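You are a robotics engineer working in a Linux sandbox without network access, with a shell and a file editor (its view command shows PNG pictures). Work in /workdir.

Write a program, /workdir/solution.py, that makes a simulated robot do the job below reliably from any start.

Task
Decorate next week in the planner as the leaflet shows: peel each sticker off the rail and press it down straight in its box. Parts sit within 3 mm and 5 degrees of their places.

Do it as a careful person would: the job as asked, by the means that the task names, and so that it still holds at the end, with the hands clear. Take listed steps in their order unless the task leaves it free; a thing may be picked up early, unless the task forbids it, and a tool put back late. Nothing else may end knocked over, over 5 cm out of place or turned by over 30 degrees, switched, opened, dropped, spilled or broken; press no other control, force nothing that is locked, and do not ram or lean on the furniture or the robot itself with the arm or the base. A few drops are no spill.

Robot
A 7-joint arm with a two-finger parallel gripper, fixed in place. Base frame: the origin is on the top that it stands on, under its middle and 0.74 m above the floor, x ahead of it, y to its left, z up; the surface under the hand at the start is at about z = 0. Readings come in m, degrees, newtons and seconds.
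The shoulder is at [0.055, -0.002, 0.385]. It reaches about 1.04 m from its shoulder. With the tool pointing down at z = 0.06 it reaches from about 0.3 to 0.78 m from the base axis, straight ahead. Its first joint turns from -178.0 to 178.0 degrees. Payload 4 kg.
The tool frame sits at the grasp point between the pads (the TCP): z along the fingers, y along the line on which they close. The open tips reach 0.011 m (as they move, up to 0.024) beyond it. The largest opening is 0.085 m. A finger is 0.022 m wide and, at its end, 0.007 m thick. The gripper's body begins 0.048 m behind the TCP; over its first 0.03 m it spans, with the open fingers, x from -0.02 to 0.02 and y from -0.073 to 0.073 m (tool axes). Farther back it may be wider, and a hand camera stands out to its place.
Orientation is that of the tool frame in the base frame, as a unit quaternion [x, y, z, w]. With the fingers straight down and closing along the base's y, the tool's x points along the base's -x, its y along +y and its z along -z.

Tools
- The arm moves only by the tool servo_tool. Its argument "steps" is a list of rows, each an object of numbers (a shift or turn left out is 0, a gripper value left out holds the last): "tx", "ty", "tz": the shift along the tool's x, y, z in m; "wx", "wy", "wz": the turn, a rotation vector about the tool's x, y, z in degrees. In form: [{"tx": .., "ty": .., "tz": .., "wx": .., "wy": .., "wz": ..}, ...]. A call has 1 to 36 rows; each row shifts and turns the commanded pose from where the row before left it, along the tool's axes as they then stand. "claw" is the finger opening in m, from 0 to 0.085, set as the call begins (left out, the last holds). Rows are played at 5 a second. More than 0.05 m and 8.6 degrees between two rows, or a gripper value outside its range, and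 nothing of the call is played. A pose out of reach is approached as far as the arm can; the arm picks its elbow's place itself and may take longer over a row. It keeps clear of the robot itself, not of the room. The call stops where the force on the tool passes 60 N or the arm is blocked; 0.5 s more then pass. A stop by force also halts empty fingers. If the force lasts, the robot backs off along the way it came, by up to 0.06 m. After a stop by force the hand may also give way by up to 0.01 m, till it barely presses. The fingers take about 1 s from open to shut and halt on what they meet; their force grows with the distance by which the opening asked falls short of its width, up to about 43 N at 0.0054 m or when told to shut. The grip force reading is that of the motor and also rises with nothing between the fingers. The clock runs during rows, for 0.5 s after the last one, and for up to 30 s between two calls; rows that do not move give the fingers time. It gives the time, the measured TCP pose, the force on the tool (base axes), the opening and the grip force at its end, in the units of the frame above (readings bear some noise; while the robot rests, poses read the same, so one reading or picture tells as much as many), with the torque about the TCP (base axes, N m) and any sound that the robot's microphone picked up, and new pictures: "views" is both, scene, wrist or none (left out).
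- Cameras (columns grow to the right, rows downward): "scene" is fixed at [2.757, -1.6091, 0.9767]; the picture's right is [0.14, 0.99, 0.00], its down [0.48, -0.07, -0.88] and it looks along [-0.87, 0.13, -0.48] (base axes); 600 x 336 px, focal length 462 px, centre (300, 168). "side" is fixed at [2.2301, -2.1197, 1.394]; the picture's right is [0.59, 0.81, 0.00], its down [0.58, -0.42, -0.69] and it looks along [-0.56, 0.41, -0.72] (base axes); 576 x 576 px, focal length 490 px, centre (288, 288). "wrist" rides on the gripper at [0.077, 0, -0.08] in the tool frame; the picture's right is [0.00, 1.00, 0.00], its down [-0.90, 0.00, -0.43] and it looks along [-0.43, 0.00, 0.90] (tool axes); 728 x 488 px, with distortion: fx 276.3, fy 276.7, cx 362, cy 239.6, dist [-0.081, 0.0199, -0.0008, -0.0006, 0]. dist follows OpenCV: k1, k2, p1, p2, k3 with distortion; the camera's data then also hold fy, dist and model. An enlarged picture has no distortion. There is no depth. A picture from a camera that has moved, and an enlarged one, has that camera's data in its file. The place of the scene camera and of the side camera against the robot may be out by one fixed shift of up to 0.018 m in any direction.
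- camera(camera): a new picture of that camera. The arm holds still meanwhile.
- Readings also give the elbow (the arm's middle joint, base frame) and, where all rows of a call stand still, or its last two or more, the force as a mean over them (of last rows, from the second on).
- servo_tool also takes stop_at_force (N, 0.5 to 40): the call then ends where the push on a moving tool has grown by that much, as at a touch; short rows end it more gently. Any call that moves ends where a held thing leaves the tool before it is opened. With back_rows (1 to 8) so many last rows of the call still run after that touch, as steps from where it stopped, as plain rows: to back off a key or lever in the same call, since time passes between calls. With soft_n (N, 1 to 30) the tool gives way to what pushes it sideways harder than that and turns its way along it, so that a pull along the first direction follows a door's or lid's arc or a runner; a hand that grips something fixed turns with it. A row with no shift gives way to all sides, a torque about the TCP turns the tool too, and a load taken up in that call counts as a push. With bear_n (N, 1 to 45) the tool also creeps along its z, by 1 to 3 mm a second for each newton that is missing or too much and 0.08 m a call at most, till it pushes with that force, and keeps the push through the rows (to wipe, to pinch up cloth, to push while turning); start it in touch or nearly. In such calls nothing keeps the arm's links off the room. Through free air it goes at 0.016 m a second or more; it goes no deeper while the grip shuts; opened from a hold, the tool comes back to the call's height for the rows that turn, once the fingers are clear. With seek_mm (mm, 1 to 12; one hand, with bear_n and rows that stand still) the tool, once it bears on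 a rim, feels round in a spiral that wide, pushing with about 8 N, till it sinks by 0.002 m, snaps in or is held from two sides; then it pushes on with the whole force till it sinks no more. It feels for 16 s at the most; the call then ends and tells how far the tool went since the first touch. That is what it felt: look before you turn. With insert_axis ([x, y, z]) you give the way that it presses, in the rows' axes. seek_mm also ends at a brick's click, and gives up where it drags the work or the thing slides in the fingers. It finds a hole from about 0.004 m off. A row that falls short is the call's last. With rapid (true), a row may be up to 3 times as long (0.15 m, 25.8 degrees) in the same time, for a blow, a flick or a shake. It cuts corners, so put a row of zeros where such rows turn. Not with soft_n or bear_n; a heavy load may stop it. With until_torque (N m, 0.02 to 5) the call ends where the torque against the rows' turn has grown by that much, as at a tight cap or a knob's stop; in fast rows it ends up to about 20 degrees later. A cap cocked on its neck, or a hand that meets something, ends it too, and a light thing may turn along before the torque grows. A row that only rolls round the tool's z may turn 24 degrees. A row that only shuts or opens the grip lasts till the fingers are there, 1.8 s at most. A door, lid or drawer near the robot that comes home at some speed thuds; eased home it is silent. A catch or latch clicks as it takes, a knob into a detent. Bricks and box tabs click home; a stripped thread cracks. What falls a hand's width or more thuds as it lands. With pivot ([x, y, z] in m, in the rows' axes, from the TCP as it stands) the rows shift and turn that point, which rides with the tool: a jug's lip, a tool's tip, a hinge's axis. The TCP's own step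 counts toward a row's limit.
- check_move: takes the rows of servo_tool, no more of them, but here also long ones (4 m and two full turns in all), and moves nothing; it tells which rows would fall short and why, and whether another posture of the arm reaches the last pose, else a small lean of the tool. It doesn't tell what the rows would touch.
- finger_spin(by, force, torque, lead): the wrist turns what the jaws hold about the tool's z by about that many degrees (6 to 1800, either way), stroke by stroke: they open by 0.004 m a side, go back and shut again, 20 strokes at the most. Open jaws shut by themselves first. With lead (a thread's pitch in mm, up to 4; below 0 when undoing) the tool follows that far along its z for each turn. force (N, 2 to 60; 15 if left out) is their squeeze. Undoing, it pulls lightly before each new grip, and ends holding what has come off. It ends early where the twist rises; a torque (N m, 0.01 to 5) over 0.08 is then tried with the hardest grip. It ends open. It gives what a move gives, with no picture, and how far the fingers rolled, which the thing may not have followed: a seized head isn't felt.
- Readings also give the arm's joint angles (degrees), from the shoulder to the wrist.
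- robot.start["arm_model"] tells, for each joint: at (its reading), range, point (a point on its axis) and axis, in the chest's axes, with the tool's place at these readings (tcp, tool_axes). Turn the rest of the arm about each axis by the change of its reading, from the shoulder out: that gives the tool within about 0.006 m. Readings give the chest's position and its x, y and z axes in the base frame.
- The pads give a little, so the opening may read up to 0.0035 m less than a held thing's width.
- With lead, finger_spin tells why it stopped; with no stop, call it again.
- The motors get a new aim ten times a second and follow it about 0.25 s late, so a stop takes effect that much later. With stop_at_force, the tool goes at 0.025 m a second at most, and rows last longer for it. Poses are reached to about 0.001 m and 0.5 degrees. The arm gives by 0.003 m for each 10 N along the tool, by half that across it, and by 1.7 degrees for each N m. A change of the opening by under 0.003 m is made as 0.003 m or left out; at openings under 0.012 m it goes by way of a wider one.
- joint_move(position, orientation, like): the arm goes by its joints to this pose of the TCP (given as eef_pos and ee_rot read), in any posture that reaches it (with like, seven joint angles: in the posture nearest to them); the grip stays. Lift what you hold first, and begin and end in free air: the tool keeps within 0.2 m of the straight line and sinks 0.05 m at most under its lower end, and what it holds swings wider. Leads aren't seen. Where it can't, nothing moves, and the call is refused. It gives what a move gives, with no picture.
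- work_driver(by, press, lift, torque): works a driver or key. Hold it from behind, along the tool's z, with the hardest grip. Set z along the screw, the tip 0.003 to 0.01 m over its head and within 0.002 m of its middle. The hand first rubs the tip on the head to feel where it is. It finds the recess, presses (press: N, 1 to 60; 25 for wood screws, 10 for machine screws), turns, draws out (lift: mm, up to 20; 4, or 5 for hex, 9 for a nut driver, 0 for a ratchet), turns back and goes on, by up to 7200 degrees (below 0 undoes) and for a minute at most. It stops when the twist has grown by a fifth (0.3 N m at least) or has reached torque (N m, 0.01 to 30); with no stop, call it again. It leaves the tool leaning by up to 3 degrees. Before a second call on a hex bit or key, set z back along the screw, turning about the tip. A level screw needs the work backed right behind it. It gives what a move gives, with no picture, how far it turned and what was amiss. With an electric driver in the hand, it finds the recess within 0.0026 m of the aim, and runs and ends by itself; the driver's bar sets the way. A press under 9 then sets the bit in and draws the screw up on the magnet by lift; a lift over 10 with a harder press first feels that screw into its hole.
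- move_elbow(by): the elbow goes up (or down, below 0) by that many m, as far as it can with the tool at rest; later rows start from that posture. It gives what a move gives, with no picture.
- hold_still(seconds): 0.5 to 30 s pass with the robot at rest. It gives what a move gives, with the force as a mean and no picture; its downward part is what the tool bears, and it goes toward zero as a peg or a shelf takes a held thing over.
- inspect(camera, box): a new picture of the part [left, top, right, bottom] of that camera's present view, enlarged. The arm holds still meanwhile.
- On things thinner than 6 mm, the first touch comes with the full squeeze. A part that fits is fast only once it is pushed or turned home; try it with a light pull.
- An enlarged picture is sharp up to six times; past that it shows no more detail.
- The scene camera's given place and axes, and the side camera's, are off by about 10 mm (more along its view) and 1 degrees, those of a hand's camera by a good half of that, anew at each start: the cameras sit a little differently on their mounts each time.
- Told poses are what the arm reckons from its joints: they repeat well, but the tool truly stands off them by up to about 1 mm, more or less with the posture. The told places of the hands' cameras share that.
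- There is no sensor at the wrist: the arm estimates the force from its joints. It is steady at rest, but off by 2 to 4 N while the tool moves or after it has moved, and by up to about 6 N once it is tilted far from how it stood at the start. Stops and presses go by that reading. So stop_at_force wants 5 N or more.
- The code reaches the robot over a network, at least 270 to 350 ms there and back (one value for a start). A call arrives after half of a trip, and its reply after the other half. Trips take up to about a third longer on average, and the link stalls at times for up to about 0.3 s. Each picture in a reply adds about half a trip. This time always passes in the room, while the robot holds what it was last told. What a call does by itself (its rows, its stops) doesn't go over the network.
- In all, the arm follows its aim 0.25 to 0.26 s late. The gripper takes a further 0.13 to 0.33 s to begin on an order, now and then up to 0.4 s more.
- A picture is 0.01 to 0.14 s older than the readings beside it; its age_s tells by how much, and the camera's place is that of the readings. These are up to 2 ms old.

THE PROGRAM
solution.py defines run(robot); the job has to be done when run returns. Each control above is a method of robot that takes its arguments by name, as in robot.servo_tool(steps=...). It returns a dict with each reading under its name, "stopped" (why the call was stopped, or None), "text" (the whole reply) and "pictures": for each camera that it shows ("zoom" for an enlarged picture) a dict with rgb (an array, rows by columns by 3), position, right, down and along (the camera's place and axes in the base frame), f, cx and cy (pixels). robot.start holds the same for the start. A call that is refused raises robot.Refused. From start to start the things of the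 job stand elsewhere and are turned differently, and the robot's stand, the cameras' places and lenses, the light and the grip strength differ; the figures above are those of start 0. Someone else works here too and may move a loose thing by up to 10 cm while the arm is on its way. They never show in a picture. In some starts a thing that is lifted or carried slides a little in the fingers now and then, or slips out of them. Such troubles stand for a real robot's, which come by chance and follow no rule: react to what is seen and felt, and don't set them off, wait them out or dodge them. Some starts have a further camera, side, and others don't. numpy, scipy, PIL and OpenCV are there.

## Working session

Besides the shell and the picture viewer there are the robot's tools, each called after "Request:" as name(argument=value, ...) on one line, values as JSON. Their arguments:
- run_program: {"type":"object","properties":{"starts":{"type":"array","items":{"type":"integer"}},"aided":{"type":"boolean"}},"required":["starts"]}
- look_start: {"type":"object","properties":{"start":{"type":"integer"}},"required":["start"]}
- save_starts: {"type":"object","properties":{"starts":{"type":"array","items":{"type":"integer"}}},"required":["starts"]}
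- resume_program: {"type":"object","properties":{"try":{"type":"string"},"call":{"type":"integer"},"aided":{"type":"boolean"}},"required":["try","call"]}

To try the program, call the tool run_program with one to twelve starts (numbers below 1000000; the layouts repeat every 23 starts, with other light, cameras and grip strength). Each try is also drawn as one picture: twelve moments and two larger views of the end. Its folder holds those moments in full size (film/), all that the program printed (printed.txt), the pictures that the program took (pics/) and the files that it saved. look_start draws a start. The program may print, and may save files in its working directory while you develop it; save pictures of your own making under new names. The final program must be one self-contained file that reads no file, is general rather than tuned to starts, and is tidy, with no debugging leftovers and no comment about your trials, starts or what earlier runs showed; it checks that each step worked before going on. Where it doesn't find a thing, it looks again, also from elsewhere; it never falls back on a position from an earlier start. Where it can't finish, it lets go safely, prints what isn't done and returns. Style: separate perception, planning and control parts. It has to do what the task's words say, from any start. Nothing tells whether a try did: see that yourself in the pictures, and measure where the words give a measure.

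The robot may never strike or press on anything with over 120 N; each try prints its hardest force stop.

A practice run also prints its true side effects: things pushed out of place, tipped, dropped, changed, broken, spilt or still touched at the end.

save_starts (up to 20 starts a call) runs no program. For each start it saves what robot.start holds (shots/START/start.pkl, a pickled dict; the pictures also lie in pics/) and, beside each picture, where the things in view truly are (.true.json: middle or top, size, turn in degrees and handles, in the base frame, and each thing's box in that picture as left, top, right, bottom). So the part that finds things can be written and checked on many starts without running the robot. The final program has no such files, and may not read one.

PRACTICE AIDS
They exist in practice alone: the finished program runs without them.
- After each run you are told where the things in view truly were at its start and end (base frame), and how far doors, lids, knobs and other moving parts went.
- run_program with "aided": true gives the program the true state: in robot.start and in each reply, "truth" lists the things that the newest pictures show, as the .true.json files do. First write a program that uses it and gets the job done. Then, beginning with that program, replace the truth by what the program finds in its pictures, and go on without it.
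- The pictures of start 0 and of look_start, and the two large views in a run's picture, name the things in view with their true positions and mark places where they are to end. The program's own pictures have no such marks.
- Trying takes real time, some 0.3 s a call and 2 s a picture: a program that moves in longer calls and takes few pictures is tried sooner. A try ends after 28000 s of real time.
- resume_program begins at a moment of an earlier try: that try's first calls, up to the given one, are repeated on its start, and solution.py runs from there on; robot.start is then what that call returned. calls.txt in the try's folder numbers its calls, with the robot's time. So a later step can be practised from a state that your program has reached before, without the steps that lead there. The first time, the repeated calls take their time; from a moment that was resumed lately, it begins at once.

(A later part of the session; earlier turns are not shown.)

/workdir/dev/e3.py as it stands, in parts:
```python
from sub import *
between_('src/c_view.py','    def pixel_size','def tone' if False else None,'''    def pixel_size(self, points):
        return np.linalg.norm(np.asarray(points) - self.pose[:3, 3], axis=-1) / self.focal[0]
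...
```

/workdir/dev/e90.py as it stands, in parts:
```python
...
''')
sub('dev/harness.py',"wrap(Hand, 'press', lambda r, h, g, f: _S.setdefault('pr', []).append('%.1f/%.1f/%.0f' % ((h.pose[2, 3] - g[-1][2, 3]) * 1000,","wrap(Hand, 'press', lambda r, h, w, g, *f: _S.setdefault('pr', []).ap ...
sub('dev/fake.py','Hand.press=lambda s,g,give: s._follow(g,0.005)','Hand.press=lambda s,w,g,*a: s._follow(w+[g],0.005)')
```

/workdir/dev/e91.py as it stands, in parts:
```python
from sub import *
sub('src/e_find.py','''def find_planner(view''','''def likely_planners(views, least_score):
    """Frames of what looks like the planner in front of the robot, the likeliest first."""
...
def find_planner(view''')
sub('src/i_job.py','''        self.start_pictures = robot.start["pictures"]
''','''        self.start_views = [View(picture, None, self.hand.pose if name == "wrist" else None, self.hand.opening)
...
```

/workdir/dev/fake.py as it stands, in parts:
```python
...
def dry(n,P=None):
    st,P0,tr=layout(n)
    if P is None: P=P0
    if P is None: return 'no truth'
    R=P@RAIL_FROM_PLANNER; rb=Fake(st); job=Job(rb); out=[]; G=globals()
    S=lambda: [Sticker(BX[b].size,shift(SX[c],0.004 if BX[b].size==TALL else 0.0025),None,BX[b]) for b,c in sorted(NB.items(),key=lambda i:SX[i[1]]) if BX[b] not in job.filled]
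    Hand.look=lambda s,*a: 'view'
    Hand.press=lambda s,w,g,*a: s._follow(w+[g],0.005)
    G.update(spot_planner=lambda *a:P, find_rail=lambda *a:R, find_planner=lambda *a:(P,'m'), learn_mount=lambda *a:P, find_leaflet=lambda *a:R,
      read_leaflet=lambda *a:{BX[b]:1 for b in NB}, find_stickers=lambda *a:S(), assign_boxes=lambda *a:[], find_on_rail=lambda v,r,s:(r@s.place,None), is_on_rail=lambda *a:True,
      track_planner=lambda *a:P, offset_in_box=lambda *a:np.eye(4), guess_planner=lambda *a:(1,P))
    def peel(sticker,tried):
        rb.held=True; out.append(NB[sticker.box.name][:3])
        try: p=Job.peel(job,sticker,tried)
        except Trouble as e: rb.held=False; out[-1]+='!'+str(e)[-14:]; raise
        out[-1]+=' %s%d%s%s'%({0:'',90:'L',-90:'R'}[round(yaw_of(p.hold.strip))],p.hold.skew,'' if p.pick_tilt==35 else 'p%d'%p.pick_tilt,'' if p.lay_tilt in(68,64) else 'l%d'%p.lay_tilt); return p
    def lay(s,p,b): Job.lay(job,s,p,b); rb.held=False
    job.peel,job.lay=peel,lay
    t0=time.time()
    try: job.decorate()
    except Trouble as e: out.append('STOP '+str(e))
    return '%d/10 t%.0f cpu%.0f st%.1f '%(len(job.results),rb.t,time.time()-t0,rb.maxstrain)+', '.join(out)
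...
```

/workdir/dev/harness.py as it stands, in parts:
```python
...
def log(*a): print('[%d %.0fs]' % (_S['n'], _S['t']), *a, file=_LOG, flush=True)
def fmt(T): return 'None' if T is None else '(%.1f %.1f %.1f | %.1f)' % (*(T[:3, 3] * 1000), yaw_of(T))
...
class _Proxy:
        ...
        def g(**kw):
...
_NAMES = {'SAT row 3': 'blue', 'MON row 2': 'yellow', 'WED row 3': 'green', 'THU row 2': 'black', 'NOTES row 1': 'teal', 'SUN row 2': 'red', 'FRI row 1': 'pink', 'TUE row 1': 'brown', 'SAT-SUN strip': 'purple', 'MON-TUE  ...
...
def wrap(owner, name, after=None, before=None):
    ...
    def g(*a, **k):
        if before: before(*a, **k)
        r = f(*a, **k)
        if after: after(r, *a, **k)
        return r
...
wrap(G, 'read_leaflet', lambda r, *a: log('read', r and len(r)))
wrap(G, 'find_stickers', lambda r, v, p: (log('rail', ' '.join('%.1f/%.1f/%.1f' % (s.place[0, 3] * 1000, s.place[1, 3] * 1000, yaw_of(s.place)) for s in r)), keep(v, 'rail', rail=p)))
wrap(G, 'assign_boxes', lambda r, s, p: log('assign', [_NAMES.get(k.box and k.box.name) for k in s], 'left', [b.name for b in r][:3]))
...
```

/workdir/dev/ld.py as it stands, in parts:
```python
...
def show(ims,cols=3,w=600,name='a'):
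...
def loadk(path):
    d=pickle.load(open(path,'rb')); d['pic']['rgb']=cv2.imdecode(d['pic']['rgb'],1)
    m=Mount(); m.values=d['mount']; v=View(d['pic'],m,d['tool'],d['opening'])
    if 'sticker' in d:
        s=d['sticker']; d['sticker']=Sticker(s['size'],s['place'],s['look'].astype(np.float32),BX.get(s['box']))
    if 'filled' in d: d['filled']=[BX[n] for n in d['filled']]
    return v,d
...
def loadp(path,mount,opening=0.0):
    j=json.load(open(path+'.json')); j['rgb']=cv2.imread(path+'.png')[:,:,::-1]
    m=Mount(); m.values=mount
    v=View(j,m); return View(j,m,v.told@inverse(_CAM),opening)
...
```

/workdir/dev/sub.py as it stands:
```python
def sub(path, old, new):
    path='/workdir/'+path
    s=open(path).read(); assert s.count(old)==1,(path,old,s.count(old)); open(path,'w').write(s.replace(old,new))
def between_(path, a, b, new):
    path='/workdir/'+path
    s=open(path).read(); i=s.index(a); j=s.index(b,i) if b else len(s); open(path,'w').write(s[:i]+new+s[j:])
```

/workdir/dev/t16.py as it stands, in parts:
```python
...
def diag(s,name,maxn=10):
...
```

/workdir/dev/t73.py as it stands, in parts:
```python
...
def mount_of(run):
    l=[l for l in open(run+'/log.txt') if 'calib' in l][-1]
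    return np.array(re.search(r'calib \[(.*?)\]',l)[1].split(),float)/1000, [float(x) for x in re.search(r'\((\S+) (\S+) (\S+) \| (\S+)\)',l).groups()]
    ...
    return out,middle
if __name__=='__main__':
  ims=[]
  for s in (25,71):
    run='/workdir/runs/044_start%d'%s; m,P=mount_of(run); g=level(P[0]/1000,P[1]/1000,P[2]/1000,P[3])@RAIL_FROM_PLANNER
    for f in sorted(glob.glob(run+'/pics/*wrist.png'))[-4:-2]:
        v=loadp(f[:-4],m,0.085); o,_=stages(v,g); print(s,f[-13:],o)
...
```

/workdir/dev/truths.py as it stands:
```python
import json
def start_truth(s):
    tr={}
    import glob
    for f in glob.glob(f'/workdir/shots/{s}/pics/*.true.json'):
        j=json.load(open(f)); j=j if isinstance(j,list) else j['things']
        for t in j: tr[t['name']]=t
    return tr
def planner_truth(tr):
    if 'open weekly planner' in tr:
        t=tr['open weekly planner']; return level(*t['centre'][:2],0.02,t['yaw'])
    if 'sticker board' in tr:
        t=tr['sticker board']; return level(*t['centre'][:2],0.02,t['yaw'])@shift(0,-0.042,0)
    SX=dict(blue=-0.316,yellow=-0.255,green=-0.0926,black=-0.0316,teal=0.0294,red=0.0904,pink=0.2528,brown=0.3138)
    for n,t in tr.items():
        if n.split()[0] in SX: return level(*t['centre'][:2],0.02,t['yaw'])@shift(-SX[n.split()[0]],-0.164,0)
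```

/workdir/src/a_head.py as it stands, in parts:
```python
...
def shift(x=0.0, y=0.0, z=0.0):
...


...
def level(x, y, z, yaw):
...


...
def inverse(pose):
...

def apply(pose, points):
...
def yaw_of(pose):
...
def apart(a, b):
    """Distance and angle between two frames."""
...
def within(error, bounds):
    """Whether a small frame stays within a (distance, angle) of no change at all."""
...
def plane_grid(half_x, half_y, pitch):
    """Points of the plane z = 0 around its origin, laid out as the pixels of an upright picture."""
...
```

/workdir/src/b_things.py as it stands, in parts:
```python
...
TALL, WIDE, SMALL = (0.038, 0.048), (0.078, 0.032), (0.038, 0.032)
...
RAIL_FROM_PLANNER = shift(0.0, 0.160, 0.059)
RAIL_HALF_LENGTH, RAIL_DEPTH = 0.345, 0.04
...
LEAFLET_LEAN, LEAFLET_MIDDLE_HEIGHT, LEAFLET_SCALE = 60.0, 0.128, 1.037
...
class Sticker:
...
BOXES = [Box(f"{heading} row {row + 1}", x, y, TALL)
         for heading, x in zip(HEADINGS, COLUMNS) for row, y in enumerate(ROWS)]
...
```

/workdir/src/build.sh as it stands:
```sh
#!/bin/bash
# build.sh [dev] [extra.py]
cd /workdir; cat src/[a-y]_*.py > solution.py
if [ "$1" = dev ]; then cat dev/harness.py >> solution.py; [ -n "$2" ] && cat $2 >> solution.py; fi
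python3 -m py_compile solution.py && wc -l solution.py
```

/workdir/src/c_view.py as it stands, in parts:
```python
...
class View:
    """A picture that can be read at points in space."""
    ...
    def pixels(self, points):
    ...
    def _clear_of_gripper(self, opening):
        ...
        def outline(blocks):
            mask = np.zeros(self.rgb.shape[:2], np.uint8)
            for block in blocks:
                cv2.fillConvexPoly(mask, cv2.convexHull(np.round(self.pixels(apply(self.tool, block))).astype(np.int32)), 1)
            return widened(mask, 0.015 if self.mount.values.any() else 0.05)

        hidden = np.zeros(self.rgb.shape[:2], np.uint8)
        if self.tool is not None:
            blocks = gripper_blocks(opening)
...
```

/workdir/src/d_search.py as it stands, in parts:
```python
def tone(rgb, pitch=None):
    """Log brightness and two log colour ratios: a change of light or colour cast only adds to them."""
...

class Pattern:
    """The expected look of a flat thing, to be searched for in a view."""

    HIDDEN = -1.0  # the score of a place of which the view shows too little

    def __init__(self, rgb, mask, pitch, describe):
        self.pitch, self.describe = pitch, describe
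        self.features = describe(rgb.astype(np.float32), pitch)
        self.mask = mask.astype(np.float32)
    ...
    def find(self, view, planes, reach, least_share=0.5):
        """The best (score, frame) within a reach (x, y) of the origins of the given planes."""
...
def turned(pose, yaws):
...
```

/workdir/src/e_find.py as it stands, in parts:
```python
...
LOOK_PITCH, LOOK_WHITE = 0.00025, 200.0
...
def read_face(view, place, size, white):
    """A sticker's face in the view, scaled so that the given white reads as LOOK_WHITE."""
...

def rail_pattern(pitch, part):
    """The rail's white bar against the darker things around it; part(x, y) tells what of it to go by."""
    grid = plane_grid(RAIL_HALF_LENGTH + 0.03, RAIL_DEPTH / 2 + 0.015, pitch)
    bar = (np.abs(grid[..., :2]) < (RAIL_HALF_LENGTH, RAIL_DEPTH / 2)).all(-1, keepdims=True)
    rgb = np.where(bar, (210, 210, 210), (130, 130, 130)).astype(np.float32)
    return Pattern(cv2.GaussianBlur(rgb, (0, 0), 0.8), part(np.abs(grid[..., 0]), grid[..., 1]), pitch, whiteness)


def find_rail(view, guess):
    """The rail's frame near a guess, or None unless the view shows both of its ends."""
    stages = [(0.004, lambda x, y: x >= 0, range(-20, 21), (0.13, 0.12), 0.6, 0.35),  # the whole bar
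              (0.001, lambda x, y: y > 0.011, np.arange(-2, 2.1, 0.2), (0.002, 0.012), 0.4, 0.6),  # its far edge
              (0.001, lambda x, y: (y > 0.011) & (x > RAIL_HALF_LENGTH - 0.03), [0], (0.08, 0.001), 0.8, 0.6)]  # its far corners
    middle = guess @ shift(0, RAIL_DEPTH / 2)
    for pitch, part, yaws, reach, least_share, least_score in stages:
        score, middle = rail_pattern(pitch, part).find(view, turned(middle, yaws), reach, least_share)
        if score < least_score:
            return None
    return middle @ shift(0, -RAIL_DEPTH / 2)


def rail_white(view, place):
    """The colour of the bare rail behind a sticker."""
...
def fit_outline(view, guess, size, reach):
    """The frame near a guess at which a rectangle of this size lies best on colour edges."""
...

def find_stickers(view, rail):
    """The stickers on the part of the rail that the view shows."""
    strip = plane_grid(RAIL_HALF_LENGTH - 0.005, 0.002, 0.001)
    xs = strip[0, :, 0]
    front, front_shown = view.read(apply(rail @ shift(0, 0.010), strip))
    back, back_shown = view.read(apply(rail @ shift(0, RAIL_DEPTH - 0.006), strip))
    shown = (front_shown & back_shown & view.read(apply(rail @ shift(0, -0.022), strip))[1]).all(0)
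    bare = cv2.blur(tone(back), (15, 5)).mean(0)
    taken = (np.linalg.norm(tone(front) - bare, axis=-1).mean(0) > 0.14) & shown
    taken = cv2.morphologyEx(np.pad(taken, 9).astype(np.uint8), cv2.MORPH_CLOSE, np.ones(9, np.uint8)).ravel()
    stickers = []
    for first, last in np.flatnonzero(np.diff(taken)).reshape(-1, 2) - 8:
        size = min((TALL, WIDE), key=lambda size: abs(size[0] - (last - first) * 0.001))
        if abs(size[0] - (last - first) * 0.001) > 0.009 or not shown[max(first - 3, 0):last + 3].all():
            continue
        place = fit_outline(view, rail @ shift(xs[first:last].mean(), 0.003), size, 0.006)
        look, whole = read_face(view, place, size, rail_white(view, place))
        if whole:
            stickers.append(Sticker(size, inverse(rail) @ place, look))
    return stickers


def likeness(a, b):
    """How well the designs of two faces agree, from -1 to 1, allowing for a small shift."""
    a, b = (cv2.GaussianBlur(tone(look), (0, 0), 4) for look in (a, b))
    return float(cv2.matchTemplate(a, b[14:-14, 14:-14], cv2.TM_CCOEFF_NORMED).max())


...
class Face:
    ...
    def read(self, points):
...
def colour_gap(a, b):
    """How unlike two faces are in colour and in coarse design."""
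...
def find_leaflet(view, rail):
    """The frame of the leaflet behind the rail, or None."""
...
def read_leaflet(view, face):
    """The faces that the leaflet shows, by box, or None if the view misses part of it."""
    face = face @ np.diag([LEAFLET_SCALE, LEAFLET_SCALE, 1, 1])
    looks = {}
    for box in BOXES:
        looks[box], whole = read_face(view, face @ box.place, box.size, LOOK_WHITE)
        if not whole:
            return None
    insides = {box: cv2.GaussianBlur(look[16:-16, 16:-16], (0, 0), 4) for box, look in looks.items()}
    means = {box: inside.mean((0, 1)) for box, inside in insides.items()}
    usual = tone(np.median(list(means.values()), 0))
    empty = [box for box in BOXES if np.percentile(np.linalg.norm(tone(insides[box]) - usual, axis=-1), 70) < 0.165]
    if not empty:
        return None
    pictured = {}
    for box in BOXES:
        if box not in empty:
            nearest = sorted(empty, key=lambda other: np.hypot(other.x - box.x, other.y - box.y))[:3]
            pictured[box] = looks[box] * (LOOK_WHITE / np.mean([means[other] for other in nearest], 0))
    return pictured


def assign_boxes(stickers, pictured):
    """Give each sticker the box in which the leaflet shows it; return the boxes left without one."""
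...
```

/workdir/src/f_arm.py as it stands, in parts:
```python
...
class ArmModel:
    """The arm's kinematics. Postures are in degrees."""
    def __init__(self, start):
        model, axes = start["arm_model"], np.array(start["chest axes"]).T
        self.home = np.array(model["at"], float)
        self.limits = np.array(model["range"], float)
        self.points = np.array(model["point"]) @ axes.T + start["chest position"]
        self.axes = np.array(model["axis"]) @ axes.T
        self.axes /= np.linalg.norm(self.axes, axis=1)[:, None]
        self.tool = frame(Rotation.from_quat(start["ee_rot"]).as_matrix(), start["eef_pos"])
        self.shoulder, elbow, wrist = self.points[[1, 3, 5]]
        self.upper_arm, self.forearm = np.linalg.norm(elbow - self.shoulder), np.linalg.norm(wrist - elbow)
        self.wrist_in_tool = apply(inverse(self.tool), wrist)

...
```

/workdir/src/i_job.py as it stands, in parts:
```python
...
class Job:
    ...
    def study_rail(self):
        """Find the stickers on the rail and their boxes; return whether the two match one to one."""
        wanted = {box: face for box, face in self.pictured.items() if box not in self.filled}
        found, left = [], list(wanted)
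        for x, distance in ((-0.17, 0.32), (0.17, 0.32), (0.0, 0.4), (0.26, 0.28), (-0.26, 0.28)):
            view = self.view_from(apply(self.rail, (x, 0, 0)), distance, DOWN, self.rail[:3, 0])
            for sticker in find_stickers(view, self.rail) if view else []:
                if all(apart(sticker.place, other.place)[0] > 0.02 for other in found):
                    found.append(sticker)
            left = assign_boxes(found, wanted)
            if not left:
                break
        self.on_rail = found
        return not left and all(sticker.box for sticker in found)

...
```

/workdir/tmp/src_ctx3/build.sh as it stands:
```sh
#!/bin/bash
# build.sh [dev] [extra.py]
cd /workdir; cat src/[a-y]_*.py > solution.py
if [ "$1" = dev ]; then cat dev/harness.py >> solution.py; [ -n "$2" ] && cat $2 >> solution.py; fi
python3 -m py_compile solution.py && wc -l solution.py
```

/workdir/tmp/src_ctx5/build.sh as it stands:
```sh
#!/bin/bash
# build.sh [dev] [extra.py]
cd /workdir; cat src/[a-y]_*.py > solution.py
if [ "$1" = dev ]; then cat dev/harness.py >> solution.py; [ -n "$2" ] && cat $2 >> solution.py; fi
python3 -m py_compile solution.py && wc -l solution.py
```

View /workdir/pics/a.png

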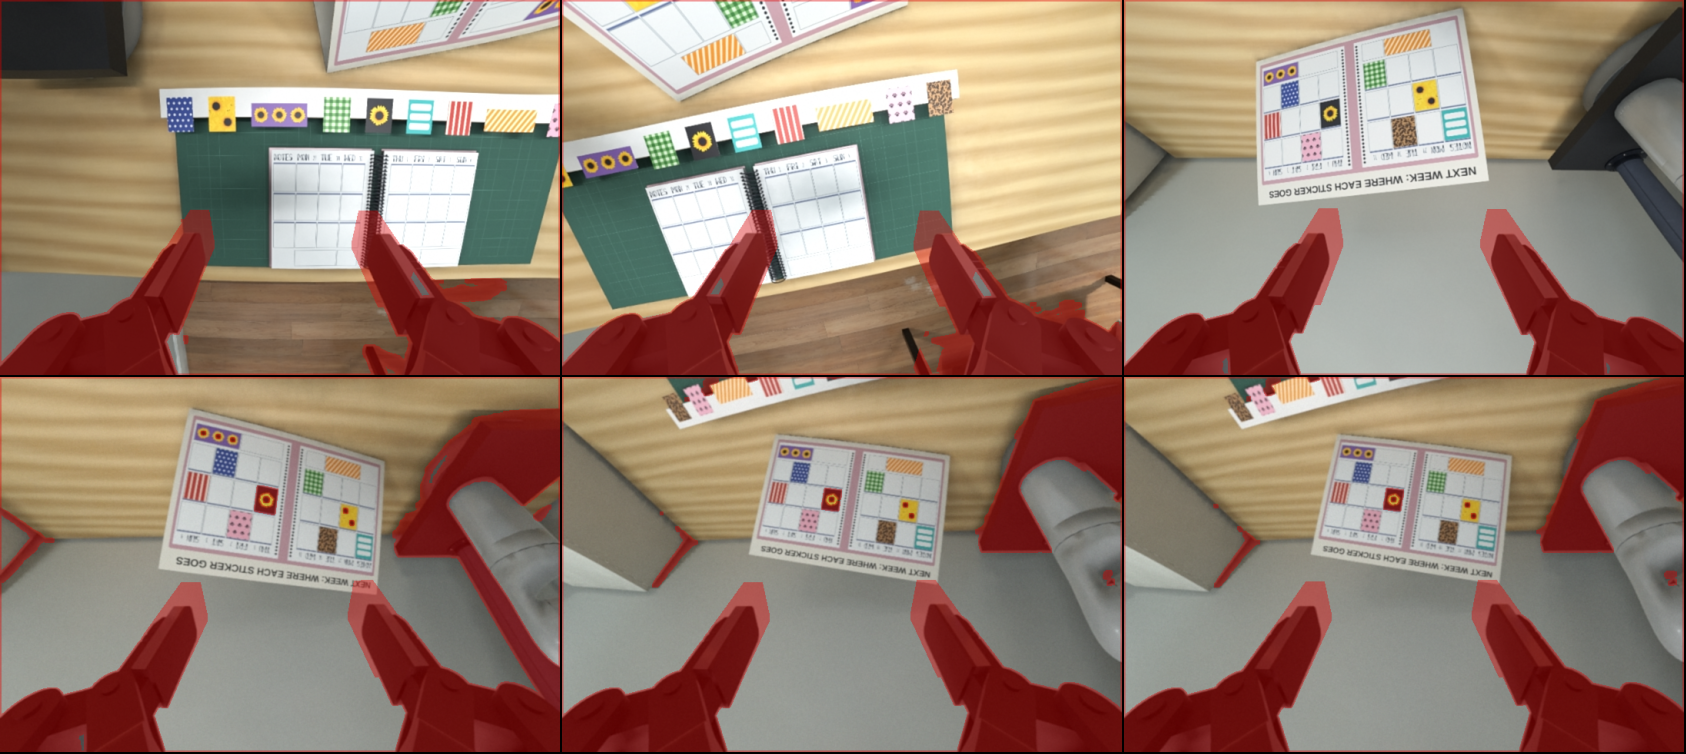

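```bash
cd /workdir/dev; cat > t75.py <<'EOF'
exec(open('ld.py').read()); exec(open('truths.py').read())
rows=[]
PP={}
S=[s for s in sorted(map(int,os.listdir('../shots'))) if os.path.exists(f'../shots/{s}/start.pkl')]
for s in S:
    P=planner_truth(start_truth(s))
    if P is not None: PP.setdefault(s%23,P)
for s in S:
    st=pickle.load(open(f'../shots/{s}/start.pkl','rb')); P=PP[s%23]
    m=ArmModel(st); v=View(st['pictures']['wrist'],None,m.tool,0.085); rgb=v.rgb; g=rgb.mean(-1)
    hp=g-cv2.GaussianBlur(g,(0,0),1.5); noise=np.median(np.abs(hp[v.clear>0]))
    sharp=np.percentile(np.abs(g-cv2.GaussianBlur(g,(0,0),0.8)),99.5)/np.percentile(np.abs(g-cv2.GaussianBlur(g,(0,0),3)),99.5)
    ok=v.clear>0
    rows.append((s,s%23,np.median(g[ok]),np.percentile(rgb.min(-1)[ok],98),100*(rgb.min(-1)[ok]>250).mean(),noise,sharp,np.log(rgb[ok][:,0].mean()/rgb[ok][:,2].mean()),'side' in st['pictures']))
R=np.array(rows,float)
for i,n in ((2,'median'),(3,'p98'),(4,'sat%'),(5,'noise'),(6,'sharp'),(7,'r/b')):
    o=R[np.argsort(R[:,i])]; f=lambda r:'%d:%.2f'%(r[0],r[i])
    print(n,'low',*map(f,o[:6]),'| med %.2f'%np.median(R[:,i]),'| high',*map(f,o[-7:]))
print('side',R[:,8].mean(),len(R))
EOF
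python3 t75.py
```

```text
median low 59:86.67 15:88.33 3:93.00 19:99.00 58:99.33 65:102.67 | med 136.17 | high 23:152.33 63:157.00 5:160.33 56:165.33 11:168.00 47:173.67 60:183.00
p98 low 15:190.00 67:199.00 38:208.00 73:210.00 6:212.00 20:214.00 | med 233.50 | high 8:255.00 11:255.00 12:255.00 23:255.00 47:255.00 60:255.00 71:255.00
sat% low 3:0.00 7:0.00 6:0.00 9:0.00 13:0.00 15:0.00 | med 0.01 | high 12:7.02 8:7.03 23:8.40 11:9.41 60:10.29 47:11.53 71:12.59
noise low 43:0.55 19:0.69 61:0.69 38:0.69 18:0.72 70:0.74 | med 1.34 | high 31:1.94 60:2.01 20:2.12 72:2.18 14:2.24 26:2.26 5:2.54
sharp low 27:0.22 73:0.24 38:0.24 36:0.25 34:0.25 45:0.26 | med 0.37 | high 71:0.47 16:0.47 18:0.47 72:0.48 49:0.49 60:0.49 9:0.51
r/b low 72:0.04 22:0.04 54:0.07 16:0.07 47:0.11 32:0.11 | med 0.18 | high 25:0.29 21:0.29 63:0.29 73:0.30 9:0.31 20:0.32 44:0.33
side 1.0 60
```

```bash
cd /workdir/dev; cat > e92.py <<'EOF'
from sub import *
sub('src/c_view.py','''            for block in blocks:
                cv2.fillConvexPoly(mask, cv2.convexHull(np.round(self.pixels(apply(self.tool, block))).astype(np.int32)), 1)
''','''            for block in blocks:
                uv = self.pixels(apply(self.tool, np.linspace(block[:, None], block[None], 9).reshape(-1, 3)))
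                uv = uv[np.linalg.norm(uv - self.centre, axis=1) < 3 * self.focal[0]]  # not what is beside or behind the lens
                if len(uv):
                    cv2.fillConvexPoly(mask, cv2.convexHull(np.round(uv).astype(np.int32)), 1)
''')
EOF
cp ../src/c_view.py ../tmp/c_view_old.py; python3 e92.py; cat > t76.py <<'EOF'
exec(open('ld.py').read())
New=View; exec(open('../tmp/c_view_old.py').read().split('def tone')[0]); Old=View
ims=[]; D=[]
fs=sorted(glob.glob('../runs/044_*/*.pkl'))+sorted(glob.glob('../runs/042_*/*.pkl'))+sorted(glob.glob('../runs/034_*/*.pkl'))[::12]
for f in fs:
    View=Old; a,_=loadk(f); View=New; b,_=loadk(f)
    D.append(((a.clear>b.clear).mean(),(a.clear<b.clear).mean(),f))
print(len(D),'more hidden',[('%.3f'%d[0],d[2][8:]) for d in sorted(D)[-3:]]); o=sorted(D,key=lambda d:-d[1]); print('less hidden',sum(d[1]>0.002 for d in D),[('%.3f'%d[1],d[2][8:]) for d in o[:3]])
pick=[d[2] for d in o if 'seat' in d[2]][:2]+[d[2] for d in o if 'lies' in d[2]][:1]+[d[2] for d in o if '34/' in d[2] and 'leaflet' in d[2]][:1]+[d[2] for d in o if 'onrail' in d[2]][:1]+[sorted(D)[-1][2]]
for f in pick:
    v,_=loadk(f); im=v.rgb.copy(); im[v.clear==0]=im[v.clear==0]*0.6+np.array([90,0,0]); ims.append(im)
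show(ims,3,480)
EOF
python3 t76.py
```

```text
196 more hidden [('0.002', '042_start64/088_seat13.pkl'), ('0.002', '044_start43/048_leaflet.pkl'), ('0.002', '034_start933/195_seat0.pkl')]
less hidden 6 [('0.093', '044_start36/019_spot.pkl'), ('0.086', '044_start34/027_leaflet.pkl'), ('0.066', '044_start34/031_leaflet.pkl')]
```

View /workdir/pics/a.png

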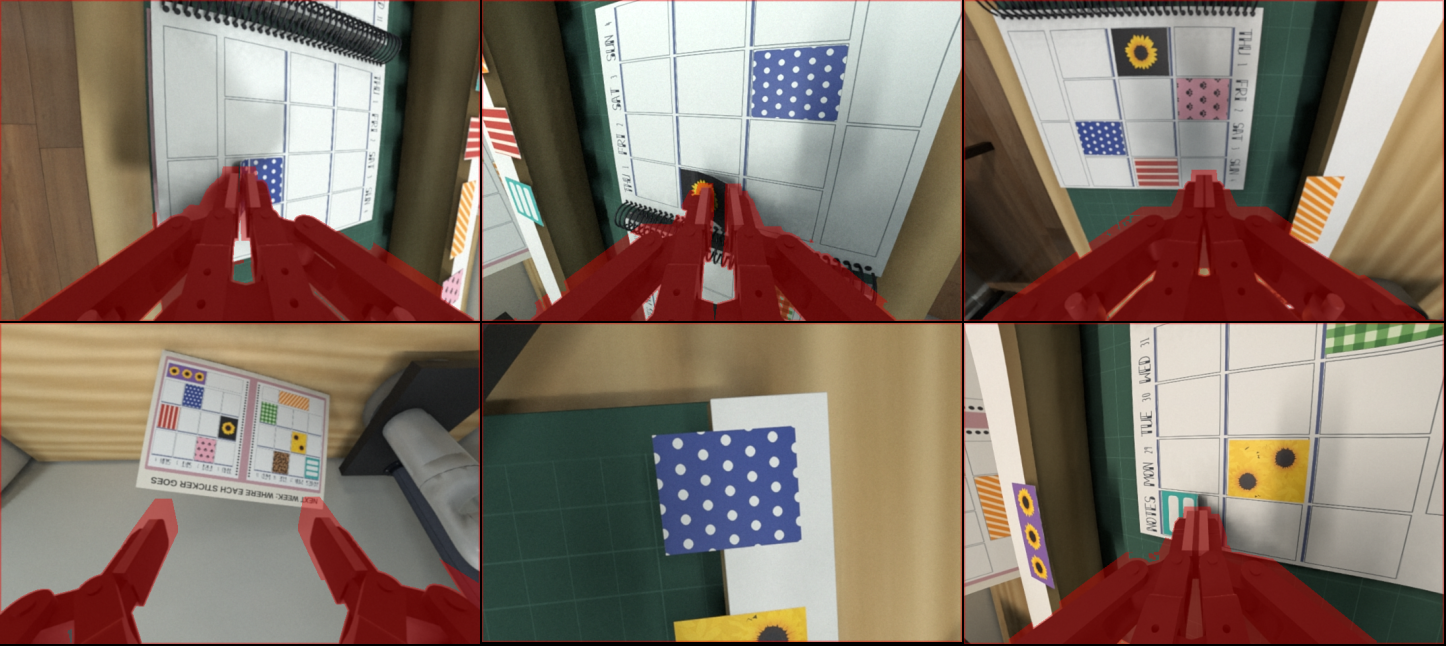

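```bash
cd /workdir/dev; cat > t77.py <<'EOF'
exec(open('t73.py').read().split("if __name__")[0])
def railviews(pats=('044_*','042_*','034_*','033_*')):
    out=[]
    for run in sum([sorted(glob.glob('/workdir/runs/'+p)) for p in pats],[]):
        try: m,P=mount_of(run)
        except Exception: continue
        g=level(P[0]/1000,P[1]/1000,P[2]/1000,P[3])@RAIL_FROM_PLANNER; k=0
        for f in sorted(glob.glob(run+'/pics/*wrist.png'))[1:22]:
            j=json.load(open(f[:-4]+'.json'))
            if j['position'][2]<0.4: continue
            v=loadp(f[:-4],m,0.085)
            if v.read(apply(g,plane_grid(0.36,0.05,0.01)))[1].all() and k<2: out.append((run[14:]+f[-14:-10],v,g)); k+=1
    return out
def lighter(rgb,pitch):
    white=np.log(rgb.min(-1)+12)
    return np.tanh((cv2.GaussianBlur(white,(0,0),1)-cv2.GaussianBlur(white,(0,0),SIG/pitch))/SC)[...,None]
def st2(view,guess):
    st = [(0.004, lambda x, y: x >= 0, range(-20, 21), (0.13, 0.12), 0.6),
              (0.001, lambda x, y: y > 0.011, np.arange(-2, 2.1, 0.2), (0.002, 0.012), 0.4),
              (0.001, lambda x, y: (y > 0.011) & (x > RAIL_HALF_LENGTH - 0.03), [0], (0.25, 0.001), 0.8)]
    middle = guess @ shift(0, RAIL_DEPTH / 2); out=[]
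    for pitch, part, yaws, reach, least_share in st:
        score, middle = rail_pattern(pitch, part).find(view, turned(middle, yaws), reach, least_share)
        out.append(score)
    return out,middle@shift(0,-RAIL_DEPTH/2)
if __name__=='__main__':
  V=railviews(); print(len(V)); W=whiteness
  for name,SIG,SC in (('old',0,0),('l',0.010,0.05),('l',0.010,0.15),('l',0.02,0.1)):
    whiteness=W if name=='old' else lighter
    rng=np.random.default_rng(0); Sx=[];bad=[];N=[]
    for n,v,g in V:
        o,r=st2(v,g@level(*rng.uniform(-0.07,0.07,2),0,rng.uniform(-12,12))); e=inverse(g)@r
        if within(e,(0.006,0.7)): Sx.append(o)
        else: bad.append('%s %s %s'%(n,np.round(o,2),fmt(e)))
        N.append(st2(v,g@level(0,rng.choice([-0.22,0.2]),0,0))[0])
    print(name,SIG,SC,'ok',len(Sx),'min',np.min(Sx,0),'p10',np.percentile(Sx,10,0),'neg max',np.max(N,0),'neg best min',np.max(np.min(N,1))); print('   ',*bad[:5],sep='\n    ')
EOF
time python3 t77.py
```

```text
49
old 0 0 ok 48 min [0.4479 0.7686 0.6316] p10 [0.4654 0.793  0.7735] neg max [0.378  0.6512 0.5645] neg best min 0.3569982647895813
   
    044_start71/024 [0.38 0.5  0.2 ] (15.2 -2.2 0.0 | -1.0)
l 0.01 0.05 ok 29 min [0.3132 0.7249 0.7297] p10 [0.3561 0.8996 0.7706] neg max [0.7326 0.7278 0.5841] neg best min 0.41984066367149353
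   
    044_start25/031 [0.41 0.57 0.57] (-74.2 47.6 0.0 | -0.2)
    044_start34/028 [0.49 0.59 0.52] (-214.4 66.1 0.0 | -1.7)
    044_start36/026 [0.4  0.56 0.33] (-56.8 44.8 0.0 | -2.5)
    044_start64/024 [ 0.47  0.23 -1.  ] (5.4 49.4 0.0 | 0.8)
    044_start71/024 [0.34 0.71 0.53] (-137.6 -1.9 0.0 | 0.4)
l 0.01 0.15 ok 35 min [0.3162 0.8079 0.7345] p10 [0.378  0.9449 0.862 ] neg max [0.7191 0.7755 0.6075] neg best min 0.41223210096359253
   
    044_start36/026 [0.44 0.57 0.34] (-56.8 44.8 0.0 | -2.5)
    044_start64/024 [ 0.47  0.21 -1.  ] (5.4 49.4 0.0 | 0.8)
    044_start71/024 [0.33 0.55 0.67] (178.0 -83.3 0.0 | 0.0)
    044_start87/024 [ 0.47  0.25 -1.  ] (8.5 48.5 0.0 | 1.4)
    042_start393/025 [ 0.48 -0.12 -1.  ] (8.7 45.6 0.0 | 1.8)
l 0.02 0.1 ok 46 min [0.4647 0.8302 0.6929] p10 [0.4938 0.9159 0.7752] neg max [0.7768 0.7945 0.6971] neg best min 0.5466498732566833
   
    044_start71/024 [0.45 0.72 0.52] (-142.1 0.2 0.0 | -0.2)
    034_start167/025 [0.62 0.69 0.56] (-133.7 64.0 0.0 | -1.5)
    033_start18/027 [ 0.55  0.43 -1.  ] (134.3 52.4 0.0 | 1.1)
real	3m59.287s
user	3m58.730s
sys	0m0.351s
```

```bash
cd /workdir/dev; cat > t78.py <<'EOF'
exec(open('t77.py').read().split("if __name__")[0])
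W=whiteness; SIG,SC=0.010,0.15
def st3(view,guess):
    global whiteness
    st = [(0.004, lambda x, y: x >= 0, range(-20, 21), (0.13, 0.12), 0.6,W),
              (0.001, lambda x, y: y > 0.011, np.arange(-2, 2.1, 0.2), (0.002, 0.012), 0.4,lighter),
              (0.001, lambda x, y: (y > 0.011) & (x > RAIL_HALF_LENGTH - 0.03), [0], (0.25, 0.001), 0.8,lighter)]
    middle = guess @ shift(0, RAIL_DEPTH / 2); out=[]
    for pitch, part, yaws, reach, least_share,whiteness in st:
        score, middle = rail_pattern(pitch, part).find(view, turned(middle, yaws), reach, least_share)
        out.append(score)
    return out,middle@shift(0,-RAIL_DEPTH/2)
V=railviews(); rng=np.random.default_rng(0); Sx=[];bad=[];N=[]
for n,v,g in V:
    for k in range(1+3*('044_start71' in n or '044_start25' in n)):
        o,r=st3(v,g@level(*rng.uniform(-0.07,0.07,2),0,rng.uniform(-12,12))); e=inverse(g)@r
        if within(e,(0.006,0.7)): Sx.append(o)
        else: bad.append('%s %s %s'%(n,np.round(o,2),fmt(e)))
    N.append(st3(v,g@level(0,rng.choice([-0.22,0.2]),0,0))[0])
print('ok',len(Sx),'min',np.min(Sx,0),'p10',np.percentile(Sx,10,0),'neg max',np.max(N,0)); print('   ',*bad[:8],sep='\n    ')
print(np.array(sorted(N,key=lambda n:-n[2])[:4]))
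EOF
time python3 t78.py
```

```text
Traceback (most recent call last):
  File "/workdir/dev/t78.py", line 1, in <module>
    exec(open('t77.py').read().split("if __name__")[0])
    ~~~~^^^^^^^^^^^^^^^^^^^^^^^^^^^^^^^^^^^^^^^^^^^^^^^
  File "<string>", line 1
    exec(open('t73.py').read().split("
                                     ^
SyntaxError: unterminated string literal (detected at line 1)

real	0m0.037s
user	0m0.025s
sys	0m0.007s
```

```bash
cd /workdir/dev; sed -i "1s/.*/exec(open('t77.py').read().rsplit('if __name__',1)[0])/" t78.py; time python3 t78.py
```

```text
ok 59 min [0.3798 0.7611 0.6814] p10 [0.4639 0.8434 0.8696] neg max [0.4136 0.7536 0.5875]
   
    044_start71/024 [0.38 0.45 0.32] (1.2 7.0 0.0 | -2.4)
    044_start71/024 [0.38 0.56 0.37] (1.0 -1.0 0.0 | -0.8)
[[0.261  0.1915 0.5875]
 [0.3286 0.3176 0.5859]
 [0.2451 0.2796 0.5721]
 [0.2484 0.2771 0.5668]]
real	1m10.443s
user	1m10.232s
sys	0m0.292s
```

```bash
cd /workdir/dev; cat > e93.py <<'EOF'
from sub import *
sub('src/c_view.py','''class Pattern:''','''def whiter(rgb, pitch):
    """Whether each pixel is whiter or less white than those around it, however faintly."""
    white = whiteness(rgb, pitch)
    return np.tanh((cv2.GaussianBlur(white, (0, 0), 1.0) - cv2.GaussianBlur(white, (0, 0), 0.01 / pitch)) / 0.15)[..., None]


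class Pattern:''')
sub('src/e_find.py','def rail_pattern(pitch, part):','def rail_pattern(pitch, part, describe):')
sub('src/e_find.py','grid[..., 1]), pitch, whiteness)','grid[..., 1]), pitch, describe)')
between_('src/e_find.py','    stages = [(0.004, lambda x, y: x >= 0','        if score < least_score','''    whole_bar = rail_pattern(0.004, lambda x, y: x >= 0, whiteness)
    far_edge = rail_pattern(0.001, lambda x, y: y > 0.011, whiter)
    far_corners = rail_pattern(0.001, lambda x, y: (y > 0.011) & (x > RAIL_HALF_LENGTH - 0.03), whiter)
    middle = guess @ shift(0, RAIL_DEPTH / 2)
    for pattern, yaws, reach, least_share, least_score in ((whole_bar, range(-20, 21), (0.13, 0.12), 0.6, 0.33),
                                                           (far_edge, np.arange(-2, 2.1, 0.2), (0.002, 0.012), 0.4, 0.6),
                                                           (far_corners, [0], (0.25, 0.001), 0.8, 0.62)):
        score, middle = pattern.find(view, turned(middle, yaws), reach, least_share)
''')
between_('src/e_find.py','def find_stickers','def likeness','''def taken_spans(view, rail):
    """(middle, width) of the stretches of the rail that a sticker may take up: those where the rail is not white,
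    and those that stand out white over its edge, as glare bleaches a pale sticker."""
    strip = plane_grid(RAIL_HALF_LENGTH - 0.005, 0.002, 0.001)
    (back, front, over, _), shown = zip(*(view.read(apply(rail @ shift(0, y), strip)) for y in (RAIL_DEPTH - 0.006, 0.010, -0.007, -0.022)))
    shown, bare = np.all(shown, (0, 1)), cv2.blur(tone(back), (15, 5)).mean(0)
    front, over = (np.linalg.norm(tone(rgb) - bare, axis=-1).mean(0) for rgb in (front, over))
    spans = []
    for taken in (front > 0.14, (front > 0.14) | (over < 0.2)):
        taken = cv2.morphologyEx(np.pad(taken & shown, 9).astype(np.uint8), cv2.MORPH_CLOSE, np.ones(9, np.uint8)).ravel()
        spans += [(strip[0, first:last, 0].mean(), (last - first) * 0.001) for first, last in np.flatnonzero(np.diff(taken)).reshape(-1, 2) - 8
                  if shown[max(first - 3, 0):last + 3].all()]
    return spans


def find_stickers(view, rail, known):
    """The stickers on the part of the rail that the view shows, but for those already known."""
    stickers = []
    for x, width in sorted(taken_spans(view, rail), key=lambda span: min(abs(span[1] - size[0]) for size in (TALL, WIDE))):
        size = min((TALL, WIDE), key=lambda size: abs(size[0] - width))
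        if abs(size[0] - width) > 0.009 or any(abs(x - other.place[0, 3]) < (size[0] + other.size[0]) / 2 for other in known + stickers):
            continue
        place = fit_outline(view, rail @ shift(x, 0.003), size, 0.006)
        look, whole = read_face(view, place, size, rail_white(view, place))
        if whole:
            stickers.append(Sticker(size, inverse(rail) @ place, look))
    return stickers


''')
sub('src/i_job.py','''            for sticker in find_stickers(view, self.rail) if view else []:
                if all(apart(sticker.place, other.place)[0] > 0.02 for other in found):
                    found.append(sticker)
''','''            found += find_stickers(view, self.rail, found) if view else []
''')
sub('src/i_job.py','''        self.on_rail = found
''','''        self.on_rail = sorted(found, key=lambda sticker: sticker.place[0, 3])
''')
sub('dev/harness.py',"wrap(G, 'find_stickers', lambda r, v, p: ","wrap(G, 'find_stickers', lambda r, v, p, k: ")
sub('dev/fake.py',"find_stickers=lambda *a:S()","find_stickers=lambda v,r,k:[] if k else S()")
EOF
python3 e93.py; cat > t79.py <<'EOF'
exec(open('t77.py').read().rsplit('if __name__',1)[0].replace('def lighter','def _l'))
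SX=dict(blue=-0.316,yellow=-0.255,purple=-0.1738,green=-0.0926,black=-0.0316,teal=0.0294,red=0.0904,orange=0.1716,pink=0.2528,brown=0.3138)
D=[(f[8:],*(lambda v,d:(v,d['rail']))(*loadk(f))) for p in ('044','042') for f in sorted(glob.glob('../runs/%s_*/*_rail.pkl'%p))]
D+=[(n,v,find_rail(v,g)) for n,v,g in railviews(('044_start71','044_start25'))]
E=[];n=0
for name,v,R in D:
    if R is None: print(name,'no rail'); continue
    S=find_stickers(v,R,[]); got=set(); msg=[]
    for s in S:
        c=min(SX,key=lambda c:abs(SX[c]-s.place[0,3])); got.add(c); e=np.array([(s.place[0,3]-SX[c])*1e3,s.place[1,3]*1e3-(3 if s.size==TALL else 1.5),yaw_of(s.place)]); E.append(e)
        if np.abs(e).max()>3 or (s.size==WIDE)!=(c in('purple','orange')): msg.append('%s %s'%(c,e.round(1)))
    for c,x in SX.items():
        if c not in got and v.read(apply(R@shift(x,0.005),plane_grid(0.046 if c in('purple','orange') else 0.026,0.033,0.002)))[1].all(): msg.append('MISS '+c)
    if msg: print(name,*msg)
print(len(D),len(E),np.std(E,0))
EOF
time python3 t79.py
```

```text
Traceback (most recent call last):
  File "/workdir/dev/e93.py", line 2, in <module>
    sub('src/c_view.py','''class Pattern:''','''def whiter(rgb, pitch):
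    ~~~^^^^^^^^^^^^^^^^^^^^^^^^^^^^^^^^^^^^^^^^^^^^^^^^^^^^^^^^^^^^^^^^
  File "/workdir/dev/sub.py", line 3, in sub
    s=open(path).read(); assert s.count(old)==1,(path,old,s.count(old)); open(path,'w').write(s.replace(old,new))
                                ^^^^^^^^^^^^^^^
AssertionError: ('/workdir/src/c_view.py', 'class Pattern:', 0)
Traceback (most recent call last):
  File "/workdir/dev/t79.py", line 8, in <module>
    S=find_stickers(v,R,[]); got=set(); msg=[]
TypeError: find_stickers() takes 2 positional arguments but 3 were given

real	0m4.332s
user	0m4.311s
sys	0m0.184s
```

```bash
cd /workdir/dev; grep -n "class Pattern" ../src/*; sed -i "s#sub('src/c_view.py','''class Pattern#sub('src/d_search.py','''class Pattern#" e93.py; python3 e93.py && time python3 t79.py
```

```text
../src/d_search.py:21:class Pattern:
044_start36/029_rail.pkl pink [-3.1 -0.5  0. ]
044_start38/024_rail.pkl yellow [ 3.2 -1.5  0.6]
044_start45/024_rail.pkl red [-3.3 -1.2  0. ]
39 319 [1.0598 0.7117 0.5906]
real	0m35.530s
user	0m35.542s
sys	0m0.152s
```

```bash
cd /workdir/dev; cat > t80.py <<'EOF'
exec(open('ld.py').read())
NB={'SAT row 3': 'blue', 'MON row 2': 'yellow', 'WED row 3': 'green', 'THU row 2': 'black', 'NOTES row 1': 'teal', 'SUN row 2': 'red', 'FRI row 1': 'pink', 'TUE row 1': 'brown', 'SAT-SUN strip': 'purple', 'MON-TUE strip': 'orange'}
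for run in sorted(sum([glob.glob('../runs/%s_*'%p) for p in sys.argv[1:]],[])):
    fs=sorted(glob.glob(run+'/*_leaflet.pkl'))
    for f in fs:
        v,d=loadk(f); face=find_leaflet(v,d['rail'])
        if face is None: print(f[8:],'no leaflet'); continue
        pic=read_leaflet(v,face)
        if pic is None: print(f[8:],'hidden'); continue
        F=face@np.diag([LEAFLET_SCALE,LEAFLET_SCALE,1,1])
        ins={b:cv2.GaussianBlur(read_face(v,F@b.place,b.size,LOOK_WHITE)[0][16:-16,16:-16],(0,0),4) for b in BOXES}
        usual=tone(np.median([i.mean((0,1)) for i in ins.values()],0))
        m={b.name:np.percentile(np.linalg.norm(tone(i)-usual,axis=-1),70) for b,i in ins.items()}
        S=[]
        for g in sorted(glob.glob(run+'/*_rail.pkl'))[:2]:
            w,e=loadk(g); S+=find_stickers(w,e['rail'],S)
        left=assign_boxes(S,pic)
        mt=lambda s,b: likeness(s.look,pic[b])-colour_gap(s.look,pic[b])
        own=[(mt(s,s.box),NB[s.box.name]) for s in S if s.box]; oth=[max(mt(s,b) for b in pic if b.size==s.size and b!=s.box) for s in S]
        print(f[12:-12],'white %.0f'%np.median([i.mean() for i in ins.values()]),'empty max %.2f'%max(x for n,x in m.items() if n not in NB),'full min %.2f %s'%min((x,NB[n]) for n,x in m.items() if n in NB),
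              '| own min %.2f %s'%min(own) if own else '','other max %.2f'%max(oth or [0]),'left',len(left))
        break
EOF
time python3 t80.py 044 042
```

```text
042_start393/024_leaflet.pkl hidden
start393/026 white 198 empty max 0.03 full min 0.29 pink | own min 0.67 yellow other max 0.06 left 0
042_start41/025_leaflet.pkl hidden
start41/027 white 225 empty max 0.03 full min 0.28 pink | own min 0.62 yellow other max -0.00 left 0
042_start48/023_leaflet.pkl hidden
start48/025 white 208 empty max 0.03 full min 0.29 pink | own min 0.58 yellow other max -0.11 left 0
start62/023 white 201 empty max 0.04 full min 0.29 pink | own min 0.62 orange other max -0.15 left 0
042_start64/047_leaflet.pkl hidden
start64/049 white 209 empty max 0.03 full min 0.29 pink | own min 0.57 yellow other max -0.11 left 0
start26/020 white 156 empty max 0.08 full min 0.29 teal | own min 0.61 brown other max -0.16 left 0
start27/021 white 207 empty max 0.03 full min 0.28 pink | own min 0.64 brown other max -0.11 left 0
start32/020 white 175 empty max 0.09 full min 0.32 teal | own min 0.65 brown other max -0.13 left 0
start34/027 white 180 empty max 0.06 full min 0.28 pink | own min 0.45 brown other max 0.02 left 0
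start36/023 white 209 empty max 0.03 full min 0.24 pink | own min 0.78 yellow other max -0.03 left 0
start38/020 white 163 empty max 0.08 full min 0.26 pink | own min 0.52 orange other max 0.01 left 0
start43/027 white 225 empty max 0.02 full min 0.25 pink | own min 0.61 pink other max -0.08 left 0
start45/020 white 215 empty max 0.03 full min 0.28 teal | own min 0.64 brown other max -0.06 left 0
044_start64/023_leaflet.pkl hidden
start64/025 white 222 empty max 0.03 full min 0.29 pink | own min 0.53 yellow other max -0.06 left 0
044_start87/023_leaflet.pkl hidden
start87/025 white 216 empty max 0.02 full min 0.28 pink | own min 0.63 purple other max -0.10 left 0
real	1m20.312s
user	1m20.353s
sys	0m0.120s
```

```bash
cd /workdir/dev; cat > e94.py <<'EOF'
from sub import *
sub('src/e_find.py','''    empty = [box for box in BOXES if np.percentile(np.linalg.norm(tone(insides[box]) - usual, axis=-1), 70) < 0.165]
''','''    unusual = [np.percentile(np.linalg.norm(tone(insides[box]) - usual, axis=-1), 70) for box in BOXES]
    empty = [box for box, amount in zip(BOXES, unusual) if amount < min(0.07 + 2 * np.median(unusual), 0.18)]
''')
EOF
python3 e94.py; sed -i "s/'empty max %.2f'%/'med %.3f'%np.median(list(m.values())),'n',len(pic),'empty max %.2f'%/" t80.py; sed -i "s/sorted(sum(\[glob.glob('..\/runs\/%s_\*'%p)/sorted(sum([glob.glob('..\/runs\/%s*'%p)/" t80.py; python3 t80.py 044_start3 044_start26; cd ..; cat > tmp/exp45.py <<'EOF'
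_study = Job.study_rail
def study_rail(job):
    r = _study(job)
    for s in job.on_rail:
        if s.box and _NAMES.get(s.box.name) not in ('red', 'pink', 'orange'): s.box = None
    return r
Job.study_rail = study_rail
Job.report = lambda j: 0
CAP = 1900
EOF
src/build.sh dev tmp/exp45.py
```

```text
start26/020 white 156 med 0.033 n 10 empty max 0.08 full min 0.29 teal | own min 0.61 brown other max -0.16 left 0
start32/020 white 175 med 0.033 n 10 empty max 0.09 full min 0.32 teal | own min 0.65 brown other max -0.13 left 0
start34/027 white 180 med 0.049 n 10 empty max 0.06 full min 0.28 pink | own min 0.45 brown other max 0.02 left 0
start36/023 white 209 med 0.024 n 10 empty max 0.03 full min 0.24 pink | own min 0.78 yellow other max -0.03 left 0
start38/020 white 163 med 0.065 n 10 empty max 0.08 full min 0.26 pink | own min 0.52 orange other max 0.01 left 0
1738 solution.py
```

```bash
cd /workdir; sed -i 's/amount < min(0.07 + 2 \* np.median(unusual), 0.18)/amount < min(0.08 + 2 * np.median(unusual), 0.17)/' src/e_find.py; src/build.sh dev tmp/exp45.py
```

```text
1738 solution.py
```

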